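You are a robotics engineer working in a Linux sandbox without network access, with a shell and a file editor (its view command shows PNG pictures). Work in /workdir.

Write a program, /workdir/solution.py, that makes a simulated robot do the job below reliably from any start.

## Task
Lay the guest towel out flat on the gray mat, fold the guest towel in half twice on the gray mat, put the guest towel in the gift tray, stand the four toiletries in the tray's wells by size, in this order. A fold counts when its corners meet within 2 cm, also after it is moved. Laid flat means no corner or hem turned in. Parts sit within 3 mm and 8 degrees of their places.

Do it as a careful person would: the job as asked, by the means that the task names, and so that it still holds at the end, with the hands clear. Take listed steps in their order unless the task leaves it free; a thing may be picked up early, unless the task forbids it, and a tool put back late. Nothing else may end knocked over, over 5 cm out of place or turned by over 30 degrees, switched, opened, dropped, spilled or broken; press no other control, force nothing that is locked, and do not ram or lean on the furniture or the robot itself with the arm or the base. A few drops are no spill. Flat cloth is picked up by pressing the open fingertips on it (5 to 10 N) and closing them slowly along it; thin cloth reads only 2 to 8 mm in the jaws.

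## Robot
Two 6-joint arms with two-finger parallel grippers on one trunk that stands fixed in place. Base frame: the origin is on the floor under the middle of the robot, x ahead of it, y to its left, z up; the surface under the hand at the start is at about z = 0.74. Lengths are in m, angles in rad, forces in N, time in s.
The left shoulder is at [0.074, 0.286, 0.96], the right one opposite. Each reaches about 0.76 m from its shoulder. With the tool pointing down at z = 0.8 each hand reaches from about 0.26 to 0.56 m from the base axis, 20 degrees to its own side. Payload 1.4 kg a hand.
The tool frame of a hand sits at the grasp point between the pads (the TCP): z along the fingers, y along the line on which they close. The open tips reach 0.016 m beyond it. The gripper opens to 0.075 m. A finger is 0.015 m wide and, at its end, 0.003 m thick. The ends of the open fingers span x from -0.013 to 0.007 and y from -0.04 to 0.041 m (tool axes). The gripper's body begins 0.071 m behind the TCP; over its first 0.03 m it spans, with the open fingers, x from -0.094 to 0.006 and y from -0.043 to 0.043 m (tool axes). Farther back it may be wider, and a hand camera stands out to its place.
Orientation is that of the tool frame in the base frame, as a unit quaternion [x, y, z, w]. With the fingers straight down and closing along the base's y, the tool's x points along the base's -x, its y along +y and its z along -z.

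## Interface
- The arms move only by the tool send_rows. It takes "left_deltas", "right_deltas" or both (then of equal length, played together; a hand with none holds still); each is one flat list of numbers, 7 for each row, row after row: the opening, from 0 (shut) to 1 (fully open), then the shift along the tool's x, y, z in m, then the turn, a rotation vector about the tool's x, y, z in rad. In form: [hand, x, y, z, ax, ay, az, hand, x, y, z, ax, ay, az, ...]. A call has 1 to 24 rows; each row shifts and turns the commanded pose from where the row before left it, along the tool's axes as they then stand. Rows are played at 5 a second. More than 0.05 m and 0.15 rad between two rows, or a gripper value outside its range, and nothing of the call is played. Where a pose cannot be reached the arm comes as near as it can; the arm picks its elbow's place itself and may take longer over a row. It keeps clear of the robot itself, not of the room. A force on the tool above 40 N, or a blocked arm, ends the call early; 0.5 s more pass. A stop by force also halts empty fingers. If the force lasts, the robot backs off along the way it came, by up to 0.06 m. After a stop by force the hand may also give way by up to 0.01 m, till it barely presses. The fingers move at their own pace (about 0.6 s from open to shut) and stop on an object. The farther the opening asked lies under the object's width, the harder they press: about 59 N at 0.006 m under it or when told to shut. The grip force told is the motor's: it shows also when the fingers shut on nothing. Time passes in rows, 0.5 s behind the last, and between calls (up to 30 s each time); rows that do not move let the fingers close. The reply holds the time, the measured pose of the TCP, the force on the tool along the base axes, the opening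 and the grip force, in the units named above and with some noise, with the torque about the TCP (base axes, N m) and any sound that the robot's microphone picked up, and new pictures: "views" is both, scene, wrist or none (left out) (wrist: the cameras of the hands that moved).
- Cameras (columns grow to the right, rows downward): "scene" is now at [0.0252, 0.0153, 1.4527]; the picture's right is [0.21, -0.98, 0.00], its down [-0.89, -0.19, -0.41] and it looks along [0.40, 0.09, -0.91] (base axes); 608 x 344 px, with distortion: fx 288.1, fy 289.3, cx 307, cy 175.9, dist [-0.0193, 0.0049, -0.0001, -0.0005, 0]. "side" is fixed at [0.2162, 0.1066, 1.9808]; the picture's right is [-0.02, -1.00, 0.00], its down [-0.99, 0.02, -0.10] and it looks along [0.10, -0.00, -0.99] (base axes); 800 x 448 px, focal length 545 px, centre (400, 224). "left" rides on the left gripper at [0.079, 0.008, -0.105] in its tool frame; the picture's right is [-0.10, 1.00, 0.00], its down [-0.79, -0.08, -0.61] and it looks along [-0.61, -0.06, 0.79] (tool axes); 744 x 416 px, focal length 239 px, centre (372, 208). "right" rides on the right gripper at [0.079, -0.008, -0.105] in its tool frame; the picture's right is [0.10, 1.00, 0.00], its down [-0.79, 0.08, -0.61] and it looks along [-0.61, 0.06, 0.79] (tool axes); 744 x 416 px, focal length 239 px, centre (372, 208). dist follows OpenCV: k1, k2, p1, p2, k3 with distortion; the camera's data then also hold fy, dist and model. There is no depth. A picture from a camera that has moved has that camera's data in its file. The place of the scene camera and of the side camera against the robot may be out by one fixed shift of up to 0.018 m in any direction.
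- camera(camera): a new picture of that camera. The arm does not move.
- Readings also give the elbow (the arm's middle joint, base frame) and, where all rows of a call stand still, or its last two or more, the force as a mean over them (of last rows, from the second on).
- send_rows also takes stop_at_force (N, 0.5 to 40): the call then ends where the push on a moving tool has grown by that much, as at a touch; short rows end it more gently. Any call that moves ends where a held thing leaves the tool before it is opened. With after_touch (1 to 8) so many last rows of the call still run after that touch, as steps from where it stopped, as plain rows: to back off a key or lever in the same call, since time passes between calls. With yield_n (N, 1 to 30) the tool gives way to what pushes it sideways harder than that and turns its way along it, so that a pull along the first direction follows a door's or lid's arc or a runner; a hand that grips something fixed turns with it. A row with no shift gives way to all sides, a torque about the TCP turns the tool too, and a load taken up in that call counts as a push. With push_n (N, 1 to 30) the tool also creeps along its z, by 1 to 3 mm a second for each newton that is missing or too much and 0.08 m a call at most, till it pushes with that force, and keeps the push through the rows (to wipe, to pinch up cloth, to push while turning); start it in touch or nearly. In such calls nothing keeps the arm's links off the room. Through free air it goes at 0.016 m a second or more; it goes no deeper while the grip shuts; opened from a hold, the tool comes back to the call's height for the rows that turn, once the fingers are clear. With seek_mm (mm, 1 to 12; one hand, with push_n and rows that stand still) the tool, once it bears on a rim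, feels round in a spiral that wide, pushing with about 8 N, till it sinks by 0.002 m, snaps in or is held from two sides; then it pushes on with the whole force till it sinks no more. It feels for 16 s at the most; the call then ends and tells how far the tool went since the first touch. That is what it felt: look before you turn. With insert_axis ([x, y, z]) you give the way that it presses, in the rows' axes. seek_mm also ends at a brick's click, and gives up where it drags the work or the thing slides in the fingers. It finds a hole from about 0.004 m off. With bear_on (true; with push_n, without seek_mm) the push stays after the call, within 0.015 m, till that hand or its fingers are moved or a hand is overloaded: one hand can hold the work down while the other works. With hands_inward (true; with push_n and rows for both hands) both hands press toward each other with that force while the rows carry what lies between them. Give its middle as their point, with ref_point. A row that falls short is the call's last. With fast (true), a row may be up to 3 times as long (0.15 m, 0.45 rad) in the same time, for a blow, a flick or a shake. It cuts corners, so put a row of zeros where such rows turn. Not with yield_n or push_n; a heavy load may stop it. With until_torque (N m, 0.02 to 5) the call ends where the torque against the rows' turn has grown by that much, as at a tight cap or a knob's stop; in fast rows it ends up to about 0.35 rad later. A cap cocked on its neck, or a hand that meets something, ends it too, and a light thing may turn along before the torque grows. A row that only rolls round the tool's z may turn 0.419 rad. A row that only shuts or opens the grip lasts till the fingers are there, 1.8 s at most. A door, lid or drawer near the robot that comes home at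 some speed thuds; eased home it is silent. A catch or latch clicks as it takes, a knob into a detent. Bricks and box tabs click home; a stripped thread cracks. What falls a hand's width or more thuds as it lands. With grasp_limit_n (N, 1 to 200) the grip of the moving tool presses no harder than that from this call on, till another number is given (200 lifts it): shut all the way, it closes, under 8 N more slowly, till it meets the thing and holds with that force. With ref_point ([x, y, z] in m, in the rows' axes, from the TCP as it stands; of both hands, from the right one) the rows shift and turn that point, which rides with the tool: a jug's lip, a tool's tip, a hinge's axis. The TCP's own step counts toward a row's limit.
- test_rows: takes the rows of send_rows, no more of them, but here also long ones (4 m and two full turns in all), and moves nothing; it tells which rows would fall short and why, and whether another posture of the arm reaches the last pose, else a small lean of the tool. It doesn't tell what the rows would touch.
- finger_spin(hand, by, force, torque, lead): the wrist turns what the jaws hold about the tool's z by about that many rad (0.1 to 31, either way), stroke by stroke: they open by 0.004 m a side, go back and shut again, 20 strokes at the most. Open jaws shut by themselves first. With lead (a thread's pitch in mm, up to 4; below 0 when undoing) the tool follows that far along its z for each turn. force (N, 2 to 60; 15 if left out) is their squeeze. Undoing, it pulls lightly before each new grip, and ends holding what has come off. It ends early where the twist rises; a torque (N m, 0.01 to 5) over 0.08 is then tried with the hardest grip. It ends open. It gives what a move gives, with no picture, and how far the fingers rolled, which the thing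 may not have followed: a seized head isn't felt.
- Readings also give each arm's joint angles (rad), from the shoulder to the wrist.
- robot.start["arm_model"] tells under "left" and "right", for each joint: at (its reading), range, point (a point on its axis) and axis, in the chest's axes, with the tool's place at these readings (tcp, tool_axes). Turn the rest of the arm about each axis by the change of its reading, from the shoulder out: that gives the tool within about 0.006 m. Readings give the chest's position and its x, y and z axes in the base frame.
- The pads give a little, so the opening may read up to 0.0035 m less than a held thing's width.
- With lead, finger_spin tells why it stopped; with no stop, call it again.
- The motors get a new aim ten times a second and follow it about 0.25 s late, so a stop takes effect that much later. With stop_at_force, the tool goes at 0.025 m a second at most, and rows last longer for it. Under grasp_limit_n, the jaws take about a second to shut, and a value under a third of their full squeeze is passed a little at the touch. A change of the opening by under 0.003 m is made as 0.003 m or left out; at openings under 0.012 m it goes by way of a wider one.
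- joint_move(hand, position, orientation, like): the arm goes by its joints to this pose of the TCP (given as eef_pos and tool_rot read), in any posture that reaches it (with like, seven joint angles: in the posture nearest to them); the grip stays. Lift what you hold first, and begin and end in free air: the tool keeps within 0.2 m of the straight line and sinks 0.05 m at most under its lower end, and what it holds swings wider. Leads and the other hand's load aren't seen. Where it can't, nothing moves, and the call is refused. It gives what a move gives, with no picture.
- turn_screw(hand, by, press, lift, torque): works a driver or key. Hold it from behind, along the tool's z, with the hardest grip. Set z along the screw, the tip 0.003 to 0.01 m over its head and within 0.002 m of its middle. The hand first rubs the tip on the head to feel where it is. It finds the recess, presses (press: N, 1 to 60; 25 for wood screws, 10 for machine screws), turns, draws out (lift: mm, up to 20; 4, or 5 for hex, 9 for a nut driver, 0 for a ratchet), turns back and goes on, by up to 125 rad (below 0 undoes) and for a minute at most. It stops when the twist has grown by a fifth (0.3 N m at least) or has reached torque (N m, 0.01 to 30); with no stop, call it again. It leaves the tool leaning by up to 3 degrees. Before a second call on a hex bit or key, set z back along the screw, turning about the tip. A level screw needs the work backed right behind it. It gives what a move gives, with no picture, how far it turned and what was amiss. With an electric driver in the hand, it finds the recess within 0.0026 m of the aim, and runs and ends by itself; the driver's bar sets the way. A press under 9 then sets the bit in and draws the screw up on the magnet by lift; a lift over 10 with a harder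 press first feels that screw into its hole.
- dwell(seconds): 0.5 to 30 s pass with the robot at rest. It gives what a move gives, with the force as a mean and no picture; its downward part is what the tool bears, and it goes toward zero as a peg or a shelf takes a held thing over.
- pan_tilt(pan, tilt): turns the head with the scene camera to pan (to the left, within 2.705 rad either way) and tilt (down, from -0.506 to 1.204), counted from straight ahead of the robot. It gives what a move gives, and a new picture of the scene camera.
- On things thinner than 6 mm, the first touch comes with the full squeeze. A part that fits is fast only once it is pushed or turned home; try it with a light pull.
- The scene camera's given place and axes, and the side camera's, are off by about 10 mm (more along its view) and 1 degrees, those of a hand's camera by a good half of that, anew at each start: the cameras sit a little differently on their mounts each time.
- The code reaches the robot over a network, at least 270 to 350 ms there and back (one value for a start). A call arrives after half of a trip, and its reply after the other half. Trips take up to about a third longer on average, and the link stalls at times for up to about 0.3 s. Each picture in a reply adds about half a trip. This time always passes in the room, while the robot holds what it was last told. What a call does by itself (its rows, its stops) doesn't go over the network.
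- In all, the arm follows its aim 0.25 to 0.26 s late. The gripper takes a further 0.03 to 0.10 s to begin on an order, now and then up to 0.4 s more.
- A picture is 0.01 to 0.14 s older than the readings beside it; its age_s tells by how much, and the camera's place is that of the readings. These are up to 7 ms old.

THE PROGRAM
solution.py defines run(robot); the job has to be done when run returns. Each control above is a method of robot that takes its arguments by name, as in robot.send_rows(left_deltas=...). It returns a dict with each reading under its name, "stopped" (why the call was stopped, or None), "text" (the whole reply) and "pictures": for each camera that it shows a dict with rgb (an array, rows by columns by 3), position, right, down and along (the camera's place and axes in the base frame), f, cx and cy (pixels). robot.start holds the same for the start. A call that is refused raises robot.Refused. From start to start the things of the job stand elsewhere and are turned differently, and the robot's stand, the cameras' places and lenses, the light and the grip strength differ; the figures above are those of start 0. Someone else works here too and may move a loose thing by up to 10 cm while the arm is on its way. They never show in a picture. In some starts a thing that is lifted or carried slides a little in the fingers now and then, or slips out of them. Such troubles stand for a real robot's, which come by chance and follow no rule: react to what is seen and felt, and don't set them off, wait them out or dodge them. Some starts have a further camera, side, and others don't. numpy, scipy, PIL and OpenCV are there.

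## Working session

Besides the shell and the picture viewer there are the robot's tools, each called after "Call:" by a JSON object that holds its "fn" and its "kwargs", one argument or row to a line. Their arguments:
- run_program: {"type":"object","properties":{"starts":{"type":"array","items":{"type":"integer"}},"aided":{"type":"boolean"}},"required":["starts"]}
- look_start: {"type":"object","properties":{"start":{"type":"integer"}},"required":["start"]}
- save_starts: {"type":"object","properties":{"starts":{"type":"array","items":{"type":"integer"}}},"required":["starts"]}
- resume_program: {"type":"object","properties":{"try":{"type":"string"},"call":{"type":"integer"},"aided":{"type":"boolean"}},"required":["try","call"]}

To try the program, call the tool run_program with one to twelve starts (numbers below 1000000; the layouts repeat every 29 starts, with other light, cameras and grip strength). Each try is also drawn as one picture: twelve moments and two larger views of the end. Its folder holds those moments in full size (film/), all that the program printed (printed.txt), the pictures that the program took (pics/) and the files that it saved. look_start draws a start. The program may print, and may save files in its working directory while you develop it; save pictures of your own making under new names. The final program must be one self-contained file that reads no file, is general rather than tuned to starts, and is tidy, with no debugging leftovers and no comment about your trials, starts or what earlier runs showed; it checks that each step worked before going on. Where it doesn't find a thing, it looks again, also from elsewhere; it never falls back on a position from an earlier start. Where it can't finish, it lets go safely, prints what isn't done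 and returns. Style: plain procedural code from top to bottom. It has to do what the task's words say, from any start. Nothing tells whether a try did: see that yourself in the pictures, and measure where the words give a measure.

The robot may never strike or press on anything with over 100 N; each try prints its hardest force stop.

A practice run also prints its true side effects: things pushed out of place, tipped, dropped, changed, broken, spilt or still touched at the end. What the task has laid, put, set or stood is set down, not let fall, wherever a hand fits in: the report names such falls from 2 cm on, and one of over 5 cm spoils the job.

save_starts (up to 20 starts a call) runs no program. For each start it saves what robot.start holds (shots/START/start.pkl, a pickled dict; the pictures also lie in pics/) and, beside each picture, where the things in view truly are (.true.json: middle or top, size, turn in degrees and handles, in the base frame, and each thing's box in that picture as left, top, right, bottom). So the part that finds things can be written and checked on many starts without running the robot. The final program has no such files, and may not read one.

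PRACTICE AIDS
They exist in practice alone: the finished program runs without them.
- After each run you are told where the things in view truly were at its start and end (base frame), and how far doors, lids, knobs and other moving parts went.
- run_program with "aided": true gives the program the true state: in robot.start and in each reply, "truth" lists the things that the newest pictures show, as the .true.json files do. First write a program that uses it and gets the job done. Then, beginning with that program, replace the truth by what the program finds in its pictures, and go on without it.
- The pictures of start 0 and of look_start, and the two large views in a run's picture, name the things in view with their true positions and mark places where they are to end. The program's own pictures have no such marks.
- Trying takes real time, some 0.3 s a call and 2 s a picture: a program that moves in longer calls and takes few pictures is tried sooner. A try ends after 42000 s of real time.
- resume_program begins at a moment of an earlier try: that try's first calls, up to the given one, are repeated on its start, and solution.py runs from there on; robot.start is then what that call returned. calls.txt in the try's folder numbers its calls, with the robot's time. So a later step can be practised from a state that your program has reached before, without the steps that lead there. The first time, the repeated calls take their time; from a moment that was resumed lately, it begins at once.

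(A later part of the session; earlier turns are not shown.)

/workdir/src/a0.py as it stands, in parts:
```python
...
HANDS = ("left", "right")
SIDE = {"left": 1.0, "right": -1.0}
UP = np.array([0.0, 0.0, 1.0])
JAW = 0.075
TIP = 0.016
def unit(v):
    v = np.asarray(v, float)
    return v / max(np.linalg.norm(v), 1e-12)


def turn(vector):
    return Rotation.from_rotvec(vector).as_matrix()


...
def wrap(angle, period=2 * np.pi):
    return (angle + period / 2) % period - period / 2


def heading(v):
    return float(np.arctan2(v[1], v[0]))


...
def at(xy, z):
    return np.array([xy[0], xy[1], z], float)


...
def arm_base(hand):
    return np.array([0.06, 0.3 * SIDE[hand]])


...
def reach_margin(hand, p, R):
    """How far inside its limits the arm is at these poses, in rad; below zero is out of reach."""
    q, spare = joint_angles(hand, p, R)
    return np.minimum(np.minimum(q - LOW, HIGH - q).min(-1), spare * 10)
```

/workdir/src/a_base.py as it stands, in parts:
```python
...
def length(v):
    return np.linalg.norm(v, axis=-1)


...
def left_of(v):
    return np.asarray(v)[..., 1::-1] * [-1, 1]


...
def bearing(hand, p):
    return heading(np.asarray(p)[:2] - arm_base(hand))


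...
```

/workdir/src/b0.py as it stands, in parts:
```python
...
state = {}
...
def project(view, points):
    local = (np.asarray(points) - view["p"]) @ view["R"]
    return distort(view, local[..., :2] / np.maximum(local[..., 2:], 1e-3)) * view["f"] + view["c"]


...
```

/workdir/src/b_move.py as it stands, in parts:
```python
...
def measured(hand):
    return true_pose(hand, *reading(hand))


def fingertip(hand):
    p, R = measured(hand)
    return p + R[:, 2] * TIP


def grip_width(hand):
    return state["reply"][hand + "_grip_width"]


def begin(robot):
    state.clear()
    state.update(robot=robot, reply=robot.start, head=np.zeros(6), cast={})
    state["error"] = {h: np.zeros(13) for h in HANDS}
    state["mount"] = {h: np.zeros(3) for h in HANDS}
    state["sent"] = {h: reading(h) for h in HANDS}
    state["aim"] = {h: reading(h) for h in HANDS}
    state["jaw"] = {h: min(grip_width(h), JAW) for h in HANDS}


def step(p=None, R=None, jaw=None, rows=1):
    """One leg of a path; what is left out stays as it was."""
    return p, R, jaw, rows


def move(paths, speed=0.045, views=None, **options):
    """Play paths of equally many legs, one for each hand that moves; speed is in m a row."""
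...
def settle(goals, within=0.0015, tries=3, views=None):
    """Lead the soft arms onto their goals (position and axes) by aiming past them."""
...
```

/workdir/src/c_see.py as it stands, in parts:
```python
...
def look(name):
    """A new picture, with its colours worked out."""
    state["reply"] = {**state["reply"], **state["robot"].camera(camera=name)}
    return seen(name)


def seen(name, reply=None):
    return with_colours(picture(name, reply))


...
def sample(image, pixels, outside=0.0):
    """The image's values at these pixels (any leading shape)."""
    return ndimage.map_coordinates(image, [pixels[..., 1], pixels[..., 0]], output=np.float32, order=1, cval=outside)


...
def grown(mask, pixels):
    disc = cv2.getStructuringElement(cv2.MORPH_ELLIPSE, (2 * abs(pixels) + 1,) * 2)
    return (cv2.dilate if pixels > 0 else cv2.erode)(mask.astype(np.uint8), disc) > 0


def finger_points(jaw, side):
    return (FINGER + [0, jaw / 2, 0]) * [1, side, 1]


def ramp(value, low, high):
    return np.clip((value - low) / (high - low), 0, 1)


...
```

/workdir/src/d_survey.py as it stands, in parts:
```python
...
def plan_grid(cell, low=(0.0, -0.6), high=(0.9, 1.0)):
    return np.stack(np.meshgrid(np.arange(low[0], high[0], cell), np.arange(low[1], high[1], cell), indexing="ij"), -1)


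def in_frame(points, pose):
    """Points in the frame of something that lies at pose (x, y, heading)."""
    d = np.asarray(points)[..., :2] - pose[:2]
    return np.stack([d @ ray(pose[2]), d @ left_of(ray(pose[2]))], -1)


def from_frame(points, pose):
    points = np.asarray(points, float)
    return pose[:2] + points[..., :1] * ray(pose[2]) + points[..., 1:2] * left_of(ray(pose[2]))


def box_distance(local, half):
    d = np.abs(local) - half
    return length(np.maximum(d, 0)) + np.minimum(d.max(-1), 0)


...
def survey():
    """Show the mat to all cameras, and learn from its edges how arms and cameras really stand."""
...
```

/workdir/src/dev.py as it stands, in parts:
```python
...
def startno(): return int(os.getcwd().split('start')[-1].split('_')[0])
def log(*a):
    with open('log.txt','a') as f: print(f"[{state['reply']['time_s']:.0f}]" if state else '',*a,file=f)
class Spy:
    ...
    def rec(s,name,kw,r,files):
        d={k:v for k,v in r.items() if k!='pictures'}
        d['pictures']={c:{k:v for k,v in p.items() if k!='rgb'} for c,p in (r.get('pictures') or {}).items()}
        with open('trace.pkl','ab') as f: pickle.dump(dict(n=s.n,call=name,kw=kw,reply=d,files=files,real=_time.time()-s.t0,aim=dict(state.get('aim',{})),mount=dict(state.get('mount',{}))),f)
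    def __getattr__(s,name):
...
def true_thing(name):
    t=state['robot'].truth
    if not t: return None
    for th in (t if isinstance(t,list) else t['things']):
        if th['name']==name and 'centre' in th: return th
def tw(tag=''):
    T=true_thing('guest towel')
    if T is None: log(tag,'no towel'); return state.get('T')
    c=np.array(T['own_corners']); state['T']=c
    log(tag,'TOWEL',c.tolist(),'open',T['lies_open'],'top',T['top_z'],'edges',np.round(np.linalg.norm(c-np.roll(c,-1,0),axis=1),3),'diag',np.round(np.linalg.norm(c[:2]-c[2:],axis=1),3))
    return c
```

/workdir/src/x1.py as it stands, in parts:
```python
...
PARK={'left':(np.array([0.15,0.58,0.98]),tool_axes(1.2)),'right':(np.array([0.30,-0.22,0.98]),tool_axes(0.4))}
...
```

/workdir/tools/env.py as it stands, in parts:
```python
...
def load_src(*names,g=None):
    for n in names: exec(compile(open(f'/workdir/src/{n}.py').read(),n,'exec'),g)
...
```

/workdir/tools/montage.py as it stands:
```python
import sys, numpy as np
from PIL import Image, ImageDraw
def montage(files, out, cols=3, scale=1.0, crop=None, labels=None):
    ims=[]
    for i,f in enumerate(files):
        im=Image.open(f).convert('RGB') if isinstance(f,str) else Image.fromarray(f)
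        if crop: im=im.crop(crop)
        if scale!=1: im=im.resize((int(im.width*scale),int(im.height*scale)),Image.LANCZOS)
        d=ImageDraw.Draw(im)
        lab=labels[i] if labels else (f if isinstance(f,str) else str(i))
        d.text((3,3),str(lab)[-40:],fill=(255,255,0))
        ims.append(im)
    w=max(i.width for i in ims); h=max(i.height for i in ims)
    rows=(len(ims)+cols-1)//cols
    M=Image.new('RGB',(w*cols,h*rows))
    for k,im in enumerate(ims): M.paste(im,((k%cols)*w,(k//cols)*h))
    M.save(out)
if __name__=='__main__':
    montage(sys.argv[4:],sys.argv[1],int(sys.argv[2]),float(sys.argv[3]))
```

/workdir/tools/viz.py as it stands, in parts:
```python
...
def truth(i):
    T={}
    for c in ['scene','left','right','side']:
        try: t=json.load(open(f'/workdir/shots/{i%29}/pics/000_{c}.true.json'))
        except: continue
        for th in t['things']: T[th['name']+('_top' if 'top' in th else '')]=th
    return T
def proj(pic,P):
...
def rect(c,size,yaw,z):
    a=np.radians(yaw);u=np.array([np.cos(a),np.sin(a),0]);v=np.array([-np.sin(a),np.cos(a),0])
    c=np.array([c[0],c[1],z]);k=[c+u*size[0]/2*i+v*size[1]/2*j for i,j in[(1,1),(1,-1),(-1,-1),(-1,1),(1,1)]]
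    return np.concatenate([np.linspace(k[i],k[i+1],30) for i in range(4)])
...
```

View /workdir/tmp/m.png

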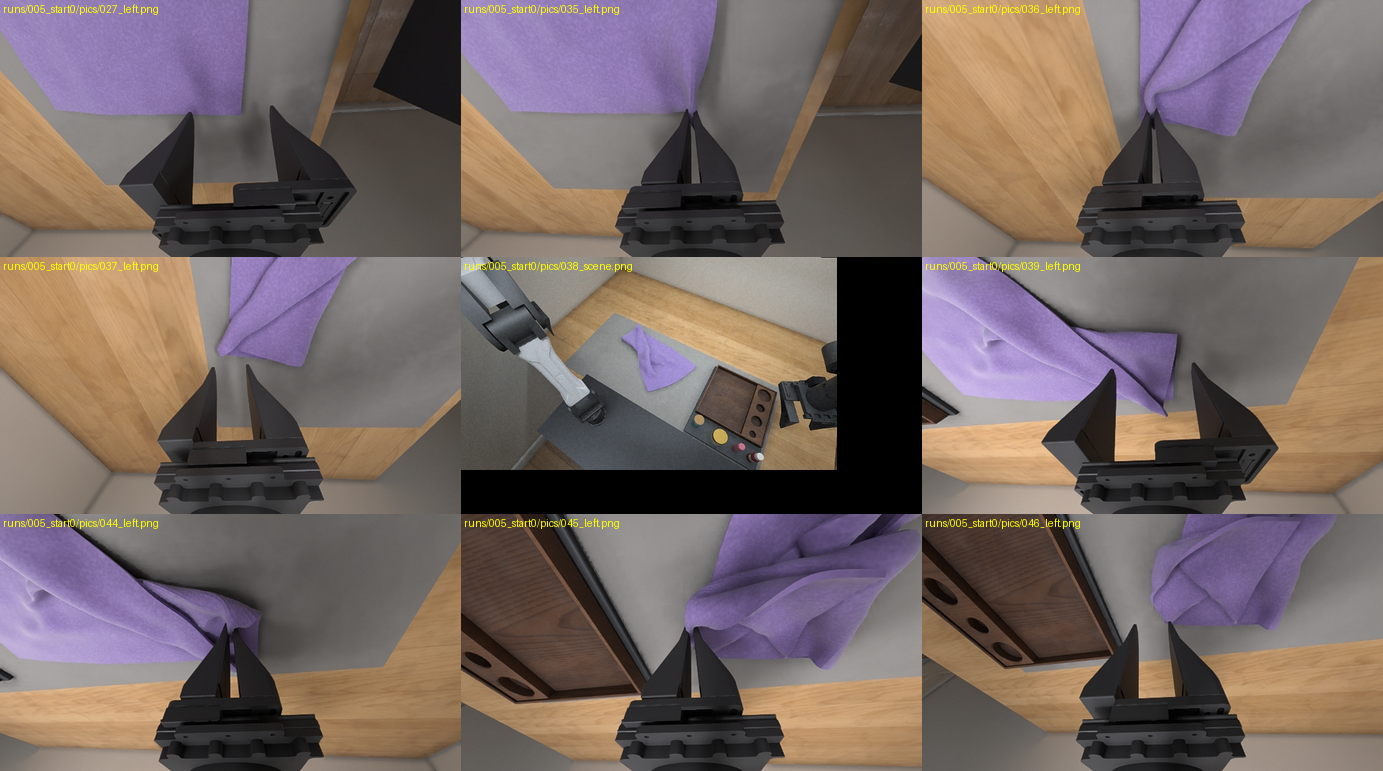

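```bash
cd /workdir; mv src/a0.py src/b0.py src/x1.py src/old/ 2>/dev/null
cat > src/f_hand.py <<'E'

# ---------------------------------------------------------------- room for the hands

PLATE_EDGE, PLATE_TOP = 0.15, 0.93
SAFE = 0.875
LEANS = plan_grid(0.05, (-1.5, -1.5), (1.51, 1.51)).reshape(-1, 2)
LEANS = LEANS[length(LEANS) < 1.5]


def box_points(low, high, count):
    grid = np.stack(np.meshgrid(*[np.linspace(a, b, n) for a, b, n in zip(low, high, count)], indexing="ij"), -1)
    return grid[((grid == low) | (grid == high)).any(-1)]


def hand_points(hand, jaw):
    """Points on the fingers, the gripper's body, the camera and the wrist, in the tool frame."""
    along = np.linspace(0.15, 1, 6)[:, None, None]
    base = box_points([-0.06, 0, -0.06], [0.013, 0.024, -0.06], (5, 2, 1))
    tip = np.column_stack([np.interp(base[:, 0], [-0.06, 0.013], [-0.007, 0.007]), base[:, 1] / 8, np.full(len(base), TIP)])
    finger = (tip + along * (base - tip)).reshape(-1, 3) + [0, jaw / 2, 0]
    camera = box_points([-0.025] * 3, [0.025] * 3, (3, 3, 3)) + [0.085, 0.008 * SIDE[hand], -0.11]
    ring = at(ray(np.arange(8) * np.pi / 4) * 0.04, 0.0) + WRIST * [1, 1, 0]
    return np.vstack([finger, finger * [1, -1, 1], box_points([-0.094, -0.048, -0.1], [0.006, 0.048, -0.062], (5, 5, 2)),
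                      camera, ring - UP * 0.13, ring - UP * 0.17, ring - UP * 0.21])


def clearance(points, without=()):
    """How far points are from the table, the robot's plate and all that stands on the table."""
    x, z = points[..., 0], points[..., 2]
    gap = np.minimum(z - MAT_TOP, np.maximum(x - PLATE_EDGE, np.maximum(z - PLATE_TOP, np.abs(points[..., 1]) - 0.47)))
    for name, (pose, half, rounding, top) in state["solids"].items():
        if name not in without:
            gap = np.minimum(gap, np.maximum(box_distance(in_frame(points, pose), half) - rounding, z - top))
    return gap


def leaned(yaws, leans):
    """Tool axes for many yaws and leans; a lean is the fingers' tilt as a vector toward where they point."""
    yaws = np.broadcast_to(yaws, len(leans))
    turned = Rotation.from_rotvec(at(-left_of(leans), 0.0)) * Rotation.from_rotvec(yaws[:, None] * UP)
    return turned.as_matrix() @ np.diag([-1.0, 1.0, -1.0])


def yaw_and_lean(R):
    lean = unit(R[:2, 2]) * np.arccos(np.clip(-R[2, 2], -1, 1))
    return heading(-(turn(at(left_of(lean), 0.0)) @ R)[:, 0]), lean


def best_axes(hand, tip, axes, cost, jaw=0.0, gap=0.008, without=(), spare=0.1):
    """The cheapest of these tool axes that reach a fingertip place with room around, and its cost.

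    Where none does, it is the one that comes nearest, at a cost above 10."""
    order = np.argsort(cost)
    axes, cost = axes[order], cost[order]
    places = tip - axes[..., 2] * TIP
    fit = np.minimum(reach_margin(hand, places, axes) / spare - 1, 0)
    points = hand_points(hand, jaw)
    wanted = np.minimum(gap, (TIP - points[:, 2]) * 0.2)
    tried = np.argsort(-fit, kind="stable")[:max(int((fit == 0).sum()), 16)]
    for part in np.array_split(tried, max(len(tried) // 24, 1)):
        room = clearance(places[part, None] + points @ axes[part].transpose(0, 2, 1), without) - wanted
        fit[part] += np.minimum(room.min(-1) / 0.008, 0)
        if (fit[part] == 0).any():
            best = part[np.argmax(fit[part])]
            return axes[best], cost[best]
    best = tried[np.argmax(fit[tried] - 0.1 * cost[tried])]
    return axes[best], 10 - fit[best]


def aloft(hand, tip, yaw, lean=(0.0, 0.0), jaw=0.0):
    """Tool axes for a place in the air: as near to the wished lean as reach and room allow."""
    leans = np.vstack([lean, LEANS])
    return best_axes(hand, np.asarray(tip, float), leaned(yaw, leans), length(leans - lean), jaw)


def tip_step(tip, R, jaw=None, rows=1):
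    return step(np.asarray(tip) - R[:, 2] * TIP, R, jaw, rows)


def air_step(hand, tip, yaw, lean=(0.0, 0.0), jaw=None, rows=1):
    return tip_step(tip, aloft(hand, tip, yaw, lean, jaw or 0.0)[0], jaw, rows)


def aimed_tip(hand):
    p, R = state["aim"][hand]
    return p + R[:, 2] * TIP


def unwound(hand, tip, yaw):
    """The yaw as the wrist has to turn to it."""
    return bearing(hand, tip) + wrap(yaw - bearing(hand, tip))


def way(hand, tip, R, jaw=None, height=SAFE, legs=4):
    """A path over everything on the table to a fingertip place."""
    start, (yaw0, lean0), (yaw1, lean1) = aimed_tip(hand), yaw_and_lean(state["aim"][hand][1]), yaw_and_lean(R)
    yaw0, yaw1 = unwound(hand, start, yaw0), unwound(hand, tip, yaw1)
    near = length(tip[:2] - start[:2]) < 0.04 and abs(yaw1 - yaw0) < 0.3
    over0, over1 = (at(p, max(p[2], 0 if near else height)) for p in (start, tip))
    path = [air_step(hand, over0 + (over1 - over0) * t, yaw0 + (yaw1 - yaw0) * t, lean0 + (lean1 - lean0) * t,
                     jaw if t == 1 else None) for t in np.linspace(0, 1, legs + 1)]
    return path + [tip_step(tip, R, jaw)]


def travel(goals, jaw=None, views=None, speed=0.09):
    """Take hands to their goals (fingertip place and axes) by way of a safe height."""
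    return move({h: way(h, np.asarray(tip, float), R, jaw) + [step()] for h, (tip, R) in goals.items()}, speed, views)


def park(hands, views=None):
    return travel({h: (PARK[h][0] + PARK[h][1][:, 2] * TIP, PARK[h][1]) for h in hands}, JAW, views)
E
cat > src/g_towel.py <<'E'

# ---------------------------------------------------------------- seeing the towel

LONG, SHORT, CLOTH_TOP = 0.376, 0.258, 0.745


def cloth(view):
    return ramp(-view["yellow"], 0.12, 0.22) * (view["red"] > -0.05) * ~view["hidden"]


def outline(view, centre, size, cell, z=CLOTH_TOP):
    """The rim of the largest patch of cloth around a place, anticlockwise, and which of its points are really seen."""
    grid = plan_grid(cell, centre - size, centre + size)
    pixels = project(view, at(grid, z))
    mask = grown(grown(sample(cloth(view), pixels) > 0.5, 1), -1)
    rims = cv2.findContours(mask.astype(np.uint8), cv2.RETR_EXTERNAL, cv2.CHAIN_APPROX_NONE)[0]
    rim = max(rims, key=cv2.contourArea)[:, 0, ::-1] if rims else []
    if len(rim) * cell < 0.08:
        return None, None
    blind = sample(view["hidden"], pixels, 1.0) > 0
    blind[[0, -1]] = blind[:, [0, -1]] = True
    points, shown = grid[rim[:, 0], rim[:, 1]], ~grown(blind, 3)[rim[:, 0], rim[:, 1]]
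    run = np.append(0, np.cumsum(length(np.roll(points, -1, 0) - points)))
    even = np.searchsorted(run, np.arange(0, run[-1], 0.002)) % len(points)
    points, shown = points[even], shown[even]
    return (points, shown) if area(points) > 0 else (points[::-1], shown[::-1])


def area(rim):
    return 0.5 * (left_of(rim) * np.roll(rim, -1, 0)).sum()


def tips(rim, shown):
    """The rim's pointed places: where, which way they point, and their angle."""
    span = min(16, len(rim) // 5)
    ahead, behind = unit(np.roll(rim, -span, 0) - rim), unit(np.roll(rim, span, 0) - rim)
    angle = np.arctan2((left_of(ahead) * behind).sum(1), (ahead * behind).sum(1)) % (2 * np.pi)
    sharpest = (angle == ndimage.minimum_filter1d(angle, span, mode="wrap")) & (angle < 2.3) & shown
    found = []
    for k in np.nonzero(sharpest)[0]:
        out = -unit(ahead[k] + behind[k])
        around = rim[np.arange(k - 5, k + 6) % len(rim)]
        found.append(dict(at=around[np.argmax(around @ out)], out=out, angle=angle[k], index=k))
    return found


def tip_near(view, guess, out, z=CLOTH_TOP, within=0.035):
    """The cloth's tip that a hand camera shows near a guess, or None."""
    rim, shown = outline(view, guess, 0.09, 0.001, z)
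    found = [] if rim is None else [t for t in tips(rim, shown) if length(t["at"] - guess) < within and t["out"] @ out > 0.5]
    return min(found, key=lambda t: length(t["at"] - guess) - 0.02 * (t["out"] @ out), default=None)


def towel_outline(view=None):
    view = view or look("scene")
    return outline(view, state["mat"][:2], 0.6, 0.002)
E
cat > src/h_cloth.py <<'E'

# ---------------------------------------------------------------- handling the towel

def pinch_axes(hand, spot, yaw, jaw, inward=(0.0, 0.0), play=0.5, z=MAT_TOP, without=()):
    """Axes for a pinch, and their cost: near the yaw, with both fingertips about level."""
    turns, tilts, cants = (a.ravel() for a in np.meshgrid(
        np.linspace(-play, play, 9), np.arange(-0.8, 0.81, 0.05), np.linspace(-0.16, 0.16, 5), indexing="ij"))
    forward = ray(yaw + turns)
    leans = forward * tilts[:, None] + left_of(forward) * cants[:, None] + inward
    cost = np.abs(tilts) + 1.5 * np.abs(turns) + 2 * np.abs(cants)
    return best_axes(hand, at(spot, z + 0.003), leaned(yaw + turns, leans), cost, jaw, 0.012, without, 0.2)


def holding(hand):
    return grip_width(hand) > 0.0012


def pinch(jobs, push=6.0):
    """Pinch up the cloth at tips. A job has at and out (the tip), offset (to the spot), yaw, jaw, inward and z.

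    Returns whether all hands hold cloth; each job learns where its tip was and where the fingers met."""
    def axes(hand):
        job = jobs[hand]
        return pinch_axes(hand, job["at"] + job["offset"], job["yaw"], job["jaw"], job["inward"], job["play"])[0]
    hover = {h: at(job["at"] + job["offset"], job["z"] + 0.055) + at(axes(h)[:2, 0], 0.0) * 0.02 for h, job in jobs.items()}
    travel({h: (hover[h], aloft(h, hover[h], *yaw_and_lean(axes(h)), JAW)[0]) for h in jobs}, JAW, "wrist")
    for hand, job in jobs.items():
        tip = tip_near(seen(hand), job["at"], job["out"], job["z"]) if job["aim"] else None
        log("servo", hand, job["at"], tip)
        if tip:
            job["at"] = tip["at"]
    goals, floors = {}, {}
    for hand, job in jobs.items():
        R = axes(hand)
        floors[hand] = at(job["at"] + job["offset"], job["z"] - 0.003)
        goals[hand] = floors[hand] - R[:, 2] * (TIP + 0.012 / -R[2, 2]), R
    move({h: [step(goals[h][0] + UP * 0.006, goals[h][1], jobs[h]["jaw"], 3)] for h in jobs})
    settle(goals, 0.002, 2)
    for hands in [list(jobs)] if state.get("together") else [[h] for h in jobs]:
        move({h: [step(rows=7)] for h in hands}, push_n=push)
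        log("down", {h: fingertip(h) - floors[h] for h in hands})
        move({h: [step(state["aim"][h][0] + UP * 1e-4 * (k % 2), jaw=jobs[h]["jaw"] * max(1 - k / 5, 0)) for k in range(1, 7)]
              for h in hands}, push_n=push)
    for hand, job in jobs.items():
        job["met"], job["held_yaw"] = fingertip(hand), yaw_and_lean(measured(hand)[1])[0]
        log("met", hand, job["met"] - floors[hand], np.round(yaw_and_lean(measured(hand)[1])[1], 2))
    move({h: [air_step(h, aimed_tip(h) + UP * 0.025, *yaw_and_lean(state["aim"][h][1]), 0.0, 2)] for h in jobs}, views="wrist")
    log("held", {h: grip_width(h) for h in jobs})
    return all(holding(h) for h in jobs)


def tip_job(hand, at_, out, along=False, inset=0.02):
    """A pinch on a tip's middle line, closing across it or along it."""
    yaw = heading(out) + (np.pi / 2 if along else 0.0)
    yaw = bearing(hand, at_) + wrap(yaw - bearing(hand, at_), np.pi)
    return dict(at=np.array(at_), out=out, offset=-out * inset, yaw=yaw, jaw=0.04, inward=np.zeros(2), z=CLOTH_TOP, play=0.4, aim=True)


def hem_job(corner, across, along, depth=0.025, side=0.016, jaw=0.035):
    """A pinch on a hem beside a corner; across and along point from the corner into the cloth."""
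    return dict(at=np.array(corner), out=-unit(across + along), offset=across * (depth - jaw / 2) + along * side,
                yaw=heading(across) + np.pi / 2, jaw=jaw, inward=across * 0.08, z=CLOTH_TOP, play=0.5, aim=True, depth=depth)


def let_go(hands, jaw=0.04, back=None):
    move({h: [step(jaw=jaw)] for h in hands})
    move({h: [air_step(h, aimed_tip(h) + UP * 0.05 + (0 if back is None else back), *yaw_and_lean(state["aim"][h][1]), jaw, 3)]
          for h in hands}, views="wrist")


def work_place():
    """Where the flat towel lies best for both hands: the middle of its near hem, and the heading across it."""
    mat, best = state["mat"], (np.inf, None)
    for v in np.arange(-0.12, 0.25, 0.01):
        for u in np.arange(-MAT[0] + 0.015, MAT[0] - SHORT - 0.01, 0.015):
            pose = np.append(from_frame([u, v], mat), mat[2])
            rim = from_frame(box_points([0, -LONG / 2, 0], [SHORT, LONG / 2, 0], (9, 9, 1))[:, :2], pose)
            room = clearance(at(rim, 0.0) + UP * 0.745 * np.ones((len(rim), 1)), ()).min()
            room = min(box_distance(in_frame(rim, p), half).min() - rounding for p, half, rounding, _ in state["solids"].values())
            corner = from_frame([0.0, -LONG / 2], pose)
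            cost = 3 * length(corner - arm_base("right"))
            if room < 0.035 or rim[:, 0].min() < 0.21 or cost > best[0]:
                continue
            cost += max(pinch_axes("right", corner + ray(mat[2] + np.pi / 2) * shift, mat[2] + np.pi / 2, 0.04)[1] for shift in (0.0, 0.02))
            if cost < best[0]:
                best = cost, pose
    log("place", best)
    return best[1]
E
python - <<'E'
import re
s=open('/workdir/src/dev.py').read()
s=s.replace("mount=dict(state.get('mount',{}))),f)","mount=dict(state.get('mount',{})),st={k:state.get(k) for k in ('error','head','cast','mat','mount','tray','solids','things')}),f)")
open('/workdir/src/dev.py','w').write(s)
s=open('/workdir/src/b_move.py').read()
s=s.replace("head=np.zeros(6), cast={})","head=np.zeros(6), cast={}, solids={})")
open('/workdir/src/b_move.py','w').write(s)
E
cat > src/x2.py <<'E'

def truth_solids():
    t,b=true_thing('gift tray'),true_thing('black prep board')
    state['solids']['tray']=(np.array([*t['centre'][:2],np.radians(t['yaw'])]),TRAY_HALF,0,RIM)
    state['solids']['board']=(np.array([*b['centre'][:2],np.radians(b['yaw']+90)]),BOARD_HALF,0,BOARD_TOP)
    for k in ['hand cream pot','bath salts tube','rose oil vial','balm stick']:
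        t=true_thing(k)
        if t: state['solids'][k]=(np.array([*t['centre'][:2],0]),np.zeros(2),max(t['size'][:2])/2,t['foot_top_z'][1])
def scene(tag,hands):
    park(hands,'scene'); c=tw(tag)
    rim,shown=towel_outline(seen('scene'))
    T=tips(rim,shown); log('area',round(area(rim)/LONG/SHORT,3),'tips',[(t['at'].round(3).tolist(),round(float(t['angle']),1)) for t in T])
    return c,rim,T
def play(legs,**k):
    return move({h:[l[h] for l in legs] for h in legs[0]},**k)
def hang(tip,place,H):
    job=tip_job('left',tip['at'],tip['out'])
    if not pinch({'left':job}): return log('MISS')
    goal=from_frame([0.03,-LONG/2+0.04],place); d=unit(goal-from_frame([0.17,LONG/2],place))
    yaw=job['held_yaw']; y2=np.clip(yaw+wrap(heading(d)-heading(tip['out'])),-1.9,1.0)
    a=aimed_tip('left'); top=goal-d*(H+0.03)*0.95
    path=[air_step('left',at(a[:2]*0.6+top*0.4,0.745+H*0.55),yaw),air_step('left',at(top,0.745+H),(yaw+y2)/2),step(rows=2)]
    move({'left':path},speed=0.04,views='scene'); tw('hung')
    move({'left':[air_step('left',at(top+(goal-top)*t,0.752+H*z),y2) for t,z in((0.2,0.8),(0.5,0.45),(0.8,0.15),(1,0))]},speed=0.035)
    let_go(['left'],0.03)
def lay(jobs,place,span,yaws,endz=0.752):
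    def both(u,z,w=span,rows=1): return {h:air_step(h,at(from_frame([u,SIDE[h]*w/2],place),z),yaws[h],rows=rows) for h in HANDS}
    w0=min(length(aimed_tip('left')-aimed_tip('right')),span)
    play([both(0.06,0.88,w0),both(0.12,1.02,(w0+span)/2),both(0.16,1.04),both(0.16,1.04,rows=2)],speed=0.035,views='both'); tw('hung2')
    log('held',{h:grip_width(h) for h in jobs},length(fingertip('left')-fingertip('right')))
    play([both(SHORT+0.04,1.02),both(SHORT+0.04,1.015,rows=2),both(SHORT,0.96),both(0.11,0.81),both(0.045,0.762),both(0.015,endz)],speed=0.03,views='both'); tw('laid')
    let_go(HANDS)
def near_corners(c,place):
    L=in_frame(c,place)
    def pick(sx,sy): return c[np.argmax((L-L.mean(0))@np.array([sx/SHORT,sy/LONG])),:2]
    return pick(-1,1),pick(-1,-1),pick(1,1),pick(1,-1)
def run(robot):
    n=startno(); robot=Spy(robot); begin(robot); v=n//29%12
    state['together']=v%2==0
    truth_solids(); tw('start')
    ok=survey(); log('survey',ok,state.get('mat'),state.get('caltray'),true_thing('gift tray'),state['error'],state['head'],state['mount'])
    truth_solids()
    place=work_place(); u,w=ray(place[2]),left_of(ray(place[2]))
    c,rim,T=scene('start',HANDS)
    log('variant',v)
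    def tip_of(k): return min(T,key=lambda t:length(t['at']-c[k,:2]))
    hang(tip_of(2),place,(0.24,0.33,0.46)[v%3])
    c,rim,T=scene('C moved',['left'])
    for attempt in range(3):
        if attempt==0:
            k=1 if length(tip_of(1)['at']-c[1,:2])<0.015 else 0
            log('second corner',k)
            jobs={'left':tip_job('left',tip_of(k)['at'],tip_of(k)['out']),'right':tip_job('right',tip_of(2)['at'],tip_of(2)['out'])}
        else:
            nl,nr,fl,fr=near_corners(c,place)
            jobs={'left':hem_job(nl,u,-w),'right':hem_job(nr,u,w)}
        if not pinch(jobs):
            log('MISS'); let_go(HANDS); c,rim,T=scene('missed',HANDS); continue
        yaws={}
        for h,j in jobs.items():
            tip=from_frame([0,SIDE[h]*0.17],place); y=j['held_yaw']+wrap(heading(-u+w*SIDE[h])-heading(j['out']))
            b=bearing(h,tip); yaws[h]=b+np.clip(unwound(h,j['at'],j['held_yaw'])+wrap(heading(-u+w*SIDE[h])-heading(j['out']))-b,-1.5,1.5)
        lay(jobs,place,0.335 if attempt==0 else 0.342,yaws)
        c,rim,T=scene('released',HANDS)
        if true_thing('guest towel')['lies_open']>0.97: break
    else: return
    nl,nr,fl,fr=near_corners(c,place)
    u=unit(fl+fr-nl-nr); w=left_of(u)
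    depth=(0.025,0.018,0.032,0.025)[v//3]; endz=(0.765,0.76,0.765,0.775)[v//3]
    jobs={'left':hem_job(nl,u,-w,depth),'right':hem_job(nr,u,w,depth)}
    if not pinch(jobs): return log('MISS')
    for drag in np.arange(0,0.15,0.02):
        if aloft('right',at(fr-u*(drag+0.01)+w*0.016,endz),jobs['right']['held_yaw'],jaw=0.04)[1]<0.5: break
    log('drag',drag)
    start={h:j['met'][:2]-u*drag for h,j in jobs.items()}
    if drag: play([{h:air_step(h,at(start[h]+u*0.01,0.775),j['held_yaw']) for h,j in jobs.items()}],speed=0.02,views='both'); c=tw('dragged'); nl,nr,fl,fr=near_corners(c,place)
    end={'left':fl-u*depth-w*0.016,'right':fr-u*depth+w*0.016}
    play([{h:air_step(h,at(start[h]+(end[h]-start[h])*t,z),j['held_yaw']) for h,j in jobs.items()} for t,z in((0.15,0.795),(0.35,0.825),(0.55,0.83),(0.78,0.805))],speed=0.025,views='both'); tw('over')
    goals={h:air_step(h,at(end[h],endz),j['held_yaw'])[:2] for h,j in jobs.items()}
    move({h:[step(*goals[h],rows=4)] for h in jobs}); settle(goals,0.002,2,'wrist'); tw('folded')
    log('tips',{h:fingertip(h)-at(end[h],endz) for h in jobs})
    let_go(HANDS,0.05)
    c,rim,T=scene('fold1',HANDS)
    L=(c[:,:2]-c[:,:2].mean(0))@w; lc,rc=c[L>0,:2].mean(0),c[L<0,:2].mean(0)
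    if (L>0).sum()!=2 or max(length(c[0]-c[1]),length(c[2]-c[3]))>0.06: return
    depth=(0.03,0.04,0.022)[v%3]; side=(0.06,0.03)[v%2]
    job=hem_job(lc,-w,-u,depth,side,depth+0.012); job['yaw']=heading(u); job['z']=0.748
    if not pinch({'left':job}): return log('MISS')
    a=job['met'][:2]; b=rc+w*depth-u*side
    move({'left':[air_step('left',at(a+(b-a)*t,z),job['held_yaw']) for t,z in((0.12,0.81),(0.3,0.86),(0.55,0.875),(0.8,0.835))]},speed=0.025,views='both'); tw('over2')
    goal=air_step('left',at(b,0.78),job['held_yaw'])[:2]
    move({'left':[step(*goal,rows=4)]}); settle({'left':goal},0.002,2,'wrist'); tw('folded2')
    let_go(['left'],0.06)
    c,rim,T=scene('fold2',['left'])
    m=c[:,:2].mean(0); hand='left'
    job=hem_job(m,w,-u,0.035,(0.06,0.03)[v//2%2],0.05); job['yaw']=heading(u); job['z']=0.755; job['aim']=False
    if not pinch({hand:job}): return log('MISS')
    a=job['met'][:2]
    move({hand:[air_step(hand,at(a+w*0.08,0.87),job['held_yaw']),air_step(hand,at(a+w*0.16,0.95),job['held_yaw']),step(rows=3)]},speed=0.03,views='both'); tw('carried')
    move({hand:[air_step(hand,at(a+w*0.17,0.915),job['held_yaw']),air_step(hand,at(a+w*0.08,0.84),job['held_yaw']),air_step(hand,at(a,0.76),job['held_yaw'])]},speed=0.025,views='both'); tw('set')
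    let_go([hand],0.05)
    c,rim,T=scene('moved',[hand])
E
cat > tools/build.sh <<'E'
#!/bin/bash
cd /workdir; cat $(for n in "$@"; do echo src/$n.py; done) > solution.py; python -m py_compile solution.py && wc -l solution.py
E
chmod +x tools/build.sh; tools/build.sh a_base b_move c_see d_survey e_tray f_hand g_towel h_cloth dev x2
```

```text
1089 solution.py
```

```bash
cd /workdir; cat > tools/fake.py <<'E'
# offline smoke test: flat-shaded pictures, perfect arms, towel follows a script
import sys,pickle,numpy as np,os,json,importlib.util,cv2,copy,time
sys.path.insert(0,'/workdir/tools')
import viz
from scipy.spatial.transform import Rotation as Rot
class Fake:
    class Refused(Exception): pass
    def __init__(s,n,mod):
        s.start=pickle.load(open(f'/workdir/shots/{n%29}/start.pkl','rb')); s.m=mod; s.T=viz.truth(n)
        s.start['truth']=list(s.T.values()); s.r=dict(s.start); s.k=0; s.mount={}; s.releases=0; s.held=False
        for h in('left','right'):
            p,R=s.pose(s.start,h); q=s.start['pictures'][h]; s.mount[h]=R.T@(np.array(q['position'])-p),R.T@np.column_stack([q['right'],q['down'],q['along']])
        s.head=dict(s.start['pictures']['scene']); s.mat=np.array(s.T['gray mat_top']['top'][:2])
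    def pose(s,r,h): return np.array(r[h+'_eef_pos']),Rot.from_quat(r[h+'_tool_rot']).as_matrix()
    def towel(s):
        o=s.mat-[0.371,0.19]; k=s.releases
        if k==0: c=np.array([[0.353,0.488],[0.325,0.331],[0.294,0.279],[0.407,0.476]])+o; P=np.array([[0.294,0.279],[0.42,0.3],[0.505,0.407],[0.353,0.488],[0.325,0.331]])+o
        elif k==1: c=np.array([[0.351,0.52],[0.254,0.42],[0.256,0.16],[0.42,0.32]])+o; P=c
        elif k==2: c=np.array([[0.5,0.55],[0.242,0.55],[0.242,0.174],[0.5,0.174]])+o; P=c
        elif k==3: c=np.array([[0.5,0.55],[0.5,0.55],[0.5,0.174],[0.5,0.174]])+o; P=np.array([[0.5,0.55],[0.37,0.55],[0.37,0.174],[0.5,0.174]])+o
        else: c=np.array([[0.5,0.174]]*4)+o; P=np.array([[0.5,0.36],[0.37,0.36],[0.37,0.174],[0.5,0.174]])+o
        return c,P
    def render(s,name,r):
        q=dict(s.head if name=='scene' else s.start['pictures'][name])
        if name!='scene':
            p,R=s.pose(r,name); cp,cR=s.mount[name]; A=R@cR; q.update(position=p+R@cp,right=A[:,0],down=A[:,1],along=A[:,2])
        q={k:(np.array(v) if isinstance(v,list) else v) for k,v in q.items()}
        if q.get('dist') is None: q.pop('dist',None)
        im=np.zeros_like(q['rgb']); im[:]=(200,155,105)
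        def poly(P,col):
            P=np.concatenate([np.linspace(a,b,20) for a,b in zip(P,np.roll(P,-1,0))]); uv=viz.proj(q,P)-0.5; uv=np.clip(uv[np.isfinite(uv).all(1)],-9000,9000)
            if len(uv)>2: cv2.fillPoly(im,[np.round(uv*16).astype(np.int32)],col,cv2.LINE_AA,4)
        poly(viz.rect(s.mat,[0.4,0.9],0,0.7413)[::30],(150,150,150))
        b=s.T['black prep board']; poly(viz.rect(b['centre'],b['size'],b['yaw'],0.75)[::30],(70,70,72))
        b=s.T['gift tray']; poly(viz.rect(b['centre'],b['size'],b['yaw'],0.774)[::30],(105,80,70))
        P=s.towel()[1]; poly(np.c_[P,np.full(len(P),0.745)],(160,135,200))
        if name!='scene':
            for side in(1,-1):
                uv=viz.proj(q,p+s.m.finger_points(r[name+'_grip_width']+0.002,side)@R.T)-0.5; cv2.fillConvexPoly(im,cv2.convexHull(np.round(uv).astype(np.int32)),(35,35,35))
        q['rgb']=im; return q
    def done(s,r,cams):
        r['pictures']={c:s.render(c,r) for c in cams}; t=copy.deepcopy(s.start['truth'])
        for x in t:
            if x['name']=='guest towel': x['own_corners']=np.c_[s.towel()[0],np.full(4,0.743)].tolist(); x['lies_open']=1.0 if s.releases==2 else 0.4
        r['truth']=t; s.r=r; return r
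    def pan_tilt(s,pan,tilt):
        a=np.array([np.cos(pan)*np.cos(tilt),np.sin(pan)*np.cos(tilt),-np.sin(tilt)]); r=np.array([np.sin(pan),-np.cos(pan),0])
        s.head.update(along=a,right=r,down=np.cross(a,r)); return s.done(dict(s.r),['scene'])
    def camera(s,camera): return s.done(dict(s.r),[camera])
    def send_rows(s,**k):
        r=dict(s.r); lim=3 if k.get('fast') else 1; s.k+=1; hs=[h for h in('left','right') if h+'_deltas' in k]; r['stopped']=None
        for h in hs:
            p,R=s.pose(r,h)
            rows=np.array(k[h+'_deltas']).reshape(-1,7); assert 1<=len(rows)<=24
            bad=9;room=9
            for row in rows:
                assert np.linalg.norm(row[1:4])<=0.05*lim+1e-9 and np.linalg.norm(row[4:])<=0.15*lim+1e-9
                p=p+R@row[1:4];R=R@Rot.from_rotvec(row[4:]).as_matrix()
                bad=min(bad,s.m.reach_margin(h,p,R)); room=min(room,s.m.clearance(p+s.m.hand_points(h,row[0]*0.075)@R.T).min())
            if bad<0 or room<0: print('  call',s.k,h,'margin',round(float(bad),3),'room',round(float(room),3),p.round(3))
            if 'push_n' in k: p=p+R[:,2]*(0.7425-p[2]-0.016*R[2,2])/R[2,2]; s.held=True
            r[h+'_eef_pos']=p.tolist();r[h+'_tool_rot']=Rot.from_matrix(R).as_quat().tolist();r[h+'_grip_width']=max(0.005,row[0]*0.075)
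        if s.held and 'push_n' not in k and row[0]>0.1: s.held=False; s.releases+=1
        r['time_s']+=len(rows)*0.2+0.9
        return s.done(r,{'wrist':hs,'scene':['scene'],'both':hs+['scene']}.get(k.get('views'),[]))
for n in map(int,sys.argv[1:]):
    d=f'/workdir/tmp/fake_start{n}'; os.system(f'rm -rf {d}; mkdir -p {d}/pics'); os.chdir(d); t0=time.time()
    sp=importlib.util.spec_from_file_location('sol','/workdir/solution.py');m=importlib.util.module_from_spec(sp);sp.loader.exec_module(m)
    f=Fake(n,m); m.run(f); print(n,'ok sim',round(f.r['time_s']),'calls',f.k,'real',round(time.time()-t0)); sys.stdout.flush(); os.system('grep -E "place|drag |MISS" log.txt | grep -v TOWEL')
E
rm -rf tmp/fake_start*; python tools/fake.py 0 15 18 25 1 10 2>&1 | tail -60
```

```text
Traceback (most recent call last):
  File "/workdir/tools/fake.py", line 69, in <module>
    f=Fake(n,m); m.run(f); print(n,'ok sim',round(f.r['time_s']),'calls',f.k,'real',round(time.time()-t0)); sys.stdout.flush(); os.system('grep -E "place|drag |MISS" log.txt | grep -v TOWEL')
                 ~~~~~^^^
  File "/workdir/solution.py", line 1028, in run
    ok=survey(); log('survey',ok,state.get('mat'),state.get('caltray'),true_thing('gift tray'),state['error'],state['head'],state['mount'])
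  File "/workdir/solution.py", line 614, in survey
    return mat is not None and calibrate(views, mat)
                               ~~~~~~~~~^^^^^^^^^^^^
  File "/workdir/solution.py", line 571, in calibrate
    x, counts = fit_outlines(sights(False), x, spread, (40, 28, 18, 11, 7, 4))
                             ~~~~~~^^^^^^^
  File "/workdir/solution.py", line 558, in sights
    bright = np.percentile(view["light"][view["yellow"] > np.percentile(view["yellow"], 85)], 75)
IndexError: index -1 is out of bounds for axis 0 with size 0
```

```bash
cd /workdir; sed -i 's/view\["yellow"\] > np.percentile/view["yellow"] >= np.percentile/' src/d_survey.py; tools/build.sh a_base b_move c_see d_survey e_tray f_hand g_towel h_cloth dev x2; python tools/fake.py 0 15 18 25 1 10 2>&1 | tail -60
```

```text
1089 solution.py
  call 17 left margin 0.222 room -0.001 [0.09  0.549 0.978]
0 ok sim 134 calls 64 real 8
[11] place (np.float64(1.1860534821320272), array([ 0.2171,  0.2508, -0.0002]))
[73] drag 0.08
  call 19 right margin -0.027 room -0.0 [0.357 0.312 0.769]
  call 20 right margin -0.026 room -0.0 [0.357 0.312 0.763]
  call 21 right margin -0.026 room -0.0 [0.357 0.312 0.763]
  call 22 right margin -0.126 room -0.007 [0.361 0.321 0.754]
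  call 23 right margin 0.017 room -0.006 [0.361 0.32  0.777]
  call 30 right margin 0.04 room -0.008 [0.343 0.322 0.769]
  call 31 right margin 0.04 room -0.008 [0.343 0.321 0.763]
  call 32 right margin 0.04 room -0.008 [0.343 0.321 0.763]
  call 33 right margin -0.068 room -0.013 [0.346 0.332 0.753]
  call 34 right margin 0.04 room -0.007 [0.344 0.331 0.777]
  call 35 right margin 0.136 room -0.001 [0.219 0.333 0.785]
  call 36 right margin 0.055 room -0.022 [0.485 0.325 0.806]
  call 37 right margin -0.473 room -0.058 [0.564 0.324 0.766]
  call 38 right margin -0.473 room -0.058 [0.564 0.324 0.766]
  call 39 right margin -0.473 room -0.058 [0.564 0.324 0.766]
  call 40 right margin -0.441 room -0.042 [0.564 0.325 0.816]
  call 41 right margin -0.299 room 0.013 [ 0.26  -0.483  0.981]
15 ok sim 138 calls 64 real 9
[11] place (np.float64(2.477768368272388), array([ 0.2862,  0.4005, -0.0013]))
[75] drag 0.14
  call 37 right margin 0.116 room -0.056 [0.563 0.229 0.769]
  call 38 right margin 0.116 room -0.056 [0.563 0.229 0.769]
  call 39 right margin 0.116 room -0.056 [0.563 0.229 0.769]
  call 40 right margin 0.124 room -0.047 [0.564 0.229 0.819]
18 ok sim 138 calls 64 real 7
[11] place (np.float64(2.1889490683689963), array([ 0.2868,  0.3998, -0.0017]))
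[75] drag 0.14
  call 35 right margin 0.219 room -0.028 [0.131 0.234 0.777]
  call 36 right margin 0.127 room -0.02 [0.389 0.233 0.816]
  call 37 right margin 0.113 room -0.004 [0.464 0.233 0.774]
  call 38 right margin 0.113 room -0.004 [0.464 0.233 0.774]
  call 39 right margin 0.113 room -0.004 [0.464 0.233 0.774]
25 ok sim 138 calls 64 real 6
[11] place (np.float64(2.036735877452986), array([ 0.2171,  0.4105, -0.001 ]))
[74] drag 0.14
  call 17 left margin 0.22 room -0.001 [0.09  0.549 0.978]
1 ok sim 135 calls 64 real 7
[11] place (np.float64(1.7738341117905805), array([ 0.2172,  0.3711, -0.0009]))
[74] drag 0.08
  call 17 left margin 0.222 room -0.001 [0.09  0.549 0.978]
  call 35 right margin 0.226 room -0.028 [0.131 0.234 0.777]
  call 36 right margin 0.131 room -0.02 [0.389 0.233 0.816]
  call 37 right margin 0.113 room -0.004 [0.464 0.233 0.774]
  call 38 right margin 0.113 room -0.004 [0.464 0.233 0.774]
  call 39 right margin 0.113 room -0.004 [0.464 0.233 0.774]
10 ok sim 139 calls 64 real 9
[11] place (np.float64(2.11366707679493), array([ 0.2166,  0.42  , -0.0009]))
[75] drag 0.14
```

```bash
cd /workdir; cat > tmp/feas.py <<'E'
import sys; sys.path.insert(0,'tools')
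from env import *
load_src('a_base','b_move','c_see','d_survey','e_tray','f_hand','g_towel','h_cloth','dev','x2',g=globals())
log=lambda *a:None
for i in range(29):
    T=viz.truth(i); true_thing=lambda n:T.get(n)
    state.update(solids={},mat=np.array([*T['gray mat_top']['top'][:2],0.0])); truth_solids()
    pl=work_place(); nr=from_frame([0,-LONG/2+0.016],pl)
    R,c=pinch_axes('right',nr,np.pi/2,0.04); y,l=yaw_and_lean(R)
    out=[]
    for drag in (0,0.03,0.06,0.09):
        tip=at(nr+[SHORT-0.025-drag,0],0.765)
        out.append([round(float(aloft('right',tip,yy,jaw=0.04)[1]),2) for yy in (1.57,1.2,0.8,1.95)])
    print(i,nr.round(2),'pinch',round(c,2),round(y,2),l.round(2),out)
E
python tmp/feas.py
```

```text
0 [0.22 0.08] pinch 0.0 1.57 [0. 0.] [[0.21, 0.25, 0.28, 0.18], [0.14, 0.18, 0.18, 0.1], [0.07, 0.11, 0.11, 0.05], [0.0, 0.05, 0.05, 0.0]]
1 [0.22 0.2 ] pinch 0.25 1.57 [0.   0.25] [[0.57, 0.6, 0.6, 0.53], [0.5, 0.53, 0.53, 0.46], [0.45, 0.46, 0.46, 0.4], [0.38, 0.4, 0.4, 0.34]]
2 [0.24 0.17] pinch 0.15 1.57 [0.   0.15] [[0.53, 0.57, 0.57, 0.47], [0.46, 0.49, 0.49, 0.4], [0.39, 0.4, 0.43, 0.34], [0.32, 0.35, 0.35, 0.28]]
3 [0.24 0.15] pinch 0.05 1.57 [0.   0.05] [[0.46, 0.49, 0.5, 0.42], [0.39, 0.42, 0.42, 0.35], [0.32, 0.35, 0.35, 0.28], [0.25, 0.28, 0.28, 0.21]]
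4 [0.22 0.17] pinch 0.1 1.57 [0.  0.1] [[0.47, 0.5, 0.51, 0.43], [0.4, 0.43, 0.43, 0.36], [0.34, 0.36, 0.36, 0.29], [0.29, 0.32, 0.32, 0.25]]
5 [0.24 0.19] pinch 0.2 1.57 [0.  0.2] [[0.6, 0.61, 10.16, 0.54], [0.51, 0.54, 0.54, 0.47], [0.45, 0.47, 0.49, 0.4], [0.39, 0.4, 0.46, 0.35]]
6 [0.29 0.13] pinch 0.05 1.57 [0.   0.05] [[0.53, 0.57, 0.6, 0.49], [0.46, 0.49, 0.49, 0.42], [0.39, 0.42, 0.47, 0.34], [0.32, 0.34, 0.35, 0.25]]
7 [0.22 0.08] pinch 0.0 1.57 [0. 0.] [[0.21, 0.25, 0.28, 0.18], [0.14, 0.18, 0.18, 0.1], [0.07, 0.11, 0.11, 0.05], [0.0, 0.05, 0.05, 0.0]]
8 [0.22 0.18] pinch 0.15 1.57 [0.   0.15] [[0.5, 0.53, 0.54, 0.46], [0.43, 0.46, 0.46, 0.39], [0.38, 0.4, 0.4, 0.34], [0.32, 0.34, 0.34, 0.27]]
9 [0.22 0.08] pinch 0.0 1.57 [0. 0.] [[0.21, 0.25, 0.28, 0.18], [0.14, 0.18, 0.18, 0.1], [0.07, 0.11, 0.11, 0.05], [0.0, 0.05, 0.05, 0.0]]
10 [0.22 0.25] pinch 0.4 1.57 [0.  0.4] [[10.86, 12.52, 12.49, 0.71], [0.71, 10.24, 0.75, 0.65], [0.61, 0.63, 0.63, 0.58], [0.56, 0.58, 0.57, 0.51]]
11 [0.29 0.14] pinch 0.1 1.57 [0.  0.1] [[0.57, 0.6, 10.16, 0.53], [0.49, 0.53, 0.53, 0.43], [0.42, 0.45, 0.47, 0.36], [0.34, 0.36, 0.39, 0.29]]
12 [0.21 0.2 ] pinch 0.2 1.57 [0.  0.2] [[0.56, 0.58, 0.6, 0.51], [0.49, 0.51, 0.53, 0.45], [0.43, 0.45, 0.46, 0.39], [0.38, 0.39, 0.39, 0.34]]
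13 [0.22 0.13] pinch 0.0 1.57 [0. 0.] [[0.35, 0.39, 0.39, 0.32], [0.28, 0.32, 0.32, 0.25], [0.21, 0.25, 0.25, 0.18], [0.16, 0.18, 0.18, 0.11]]
14 [0.24 0.18] pinch 0.15 1.57 [0.   0.15] [[0.57, 0.58, 0.6, 0.51], [0.49, 0.51, 0.53, 0.45], [0.42, 0.45, 0.47, 0.38], [0.36, 0.38, 0.38, 0.32]]
15 [0.29 0.23] pinch 0.75 1.45 [0.13 0.39] [[12.48, 14.95, 15.33, 0.94], [11.26, 12.69, 12.89, 0.74], [0.75, 10.86, 11.31, 0.65], [0.63, 10.14, 11.08, 0.58]]
16 [0.24 0.08] pinch 0.0 1.57 [0. 0.] [[0.28, 0.32, 0.32, 0.21], [0.18, 0.21, 0.25, 0.14], [0.11, 0.14, 0.14, 0.07], [0.05, 0.07, 0.07, 0.0]]
17 [0.29 0.14] pinch 0.1 1.57 [0.  0.1] [[0.57, 0.6, 10.16, 0.53], [0.49, 0.53, 0.53, 0.43], [0.42, 0.45, 0.49, 0.36], [0.34, 0.36, 0.39, 0.29]]
18 [0.29 0.23] pinch 0.45 1.57 [0.   0.45] [[12.48, 14.95, 15.24, 0.85], [11.26, 13.33, 13.41, 0.74], [0.75, 10.94, 10.36, 0.65], [0.63, 0.67, 0.65, 0.58]]
19 [0.29 0.15] pinch 0.15 1.57 [0.   0.15] [[0.6, 0.64, 10.16, 0.57], [0.53, 0.57, 0.57, 0.46], [0.45, 0.46, 0.51, 0.39], [0.36, 0.39, 0.43, 0.32]]
20 [0.29 0.13] pinch 0.05 1.57 [0.   0.05] [[0.53, 0.57, 0.6, 0.49], [0.46, 0.49, 0.49, 0.42], [0.39, 0.42, 0.47, 0.34], [0.32, 0.34, 0.35, 0.25]]
21 [0.29 0.24] pinch 0.5 1.57 [0.  0.5] [[13.29, 14.58, 13.64, 10.13], [11.54, 11.64, 11.1, 0.96], [0.83, 0.94, 0.76, 0.69], [0.67, 0.68, 0.68, 0.63]]
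22 [0.24 0.1 ] pinch 0.0 1.57 [0. 0.] [[0.32, 0.35, 0.39, 0.28], [0.25, 0.28, 0.28, 0.21], [0.18, 0.21, 0.21, 0.14], [0.11, 0.14, 0.14, 0.07]]
23 [0.22 0.13] pinch 0.0 1.57 [0. 0.] [[0.35, 0.39, 0.39, 0.32], [0.28, 0.32, 0.32, 0.25], [0.21, 0.25, 0.25, 0.18], [0.16, 0.18, 0.18, 0.11]]
24 [0.24 0.25] pinch 0.83 1.32 [0.11 0.44] [[11.66, 13.6, 13.85, 0.76], [10.45, 12.3, 12.48, 0.68], [0.65, 10.49, 11.24, 0.63], [0.6, 0.61, 10.77, 0.56]]
25 [0.22 0.24] pinch 0.4 1.57 [0.  0.4] [[10.05, 11.41, 11.08, 0.67], [0.64, 10.04, 0.78, 0.6], [0.58, 0.6, 0.6, 0.54], [0.51, 0.54, 0.54, 0.49]]
26 [0.24 0.15] pinch 0.05 1.57 [0.   0.05] [[0.46, 0.49, 0.5, 0.42], [0.39, 0.42, 0.42, 0.35], [0.32, 0.35, 0.35, 0.28], [0.25, 0.28, 0.28, 0.21]]
27 [0.24 0.18] pinch 0.15 1.57 [0.   0.15] [[0.57, 0.58, 0.6, 0.51], [0.49, 0.51, 0.53, 0.45], [0.42, 0.45, 0.47, 0.38], [0.36, 0.38, 0.38, 0.32]]
28 [0.23 0.23] pinch 0.35 1.57 [0.   0.35] [[10.05, 12.03, 12.22, 0.67], [0.64, 10.73, 10.77, 0.6], [0.58, 0.6, 0.6, 0.54], [0.51, 0.54, 0.53, 0.47]]
```

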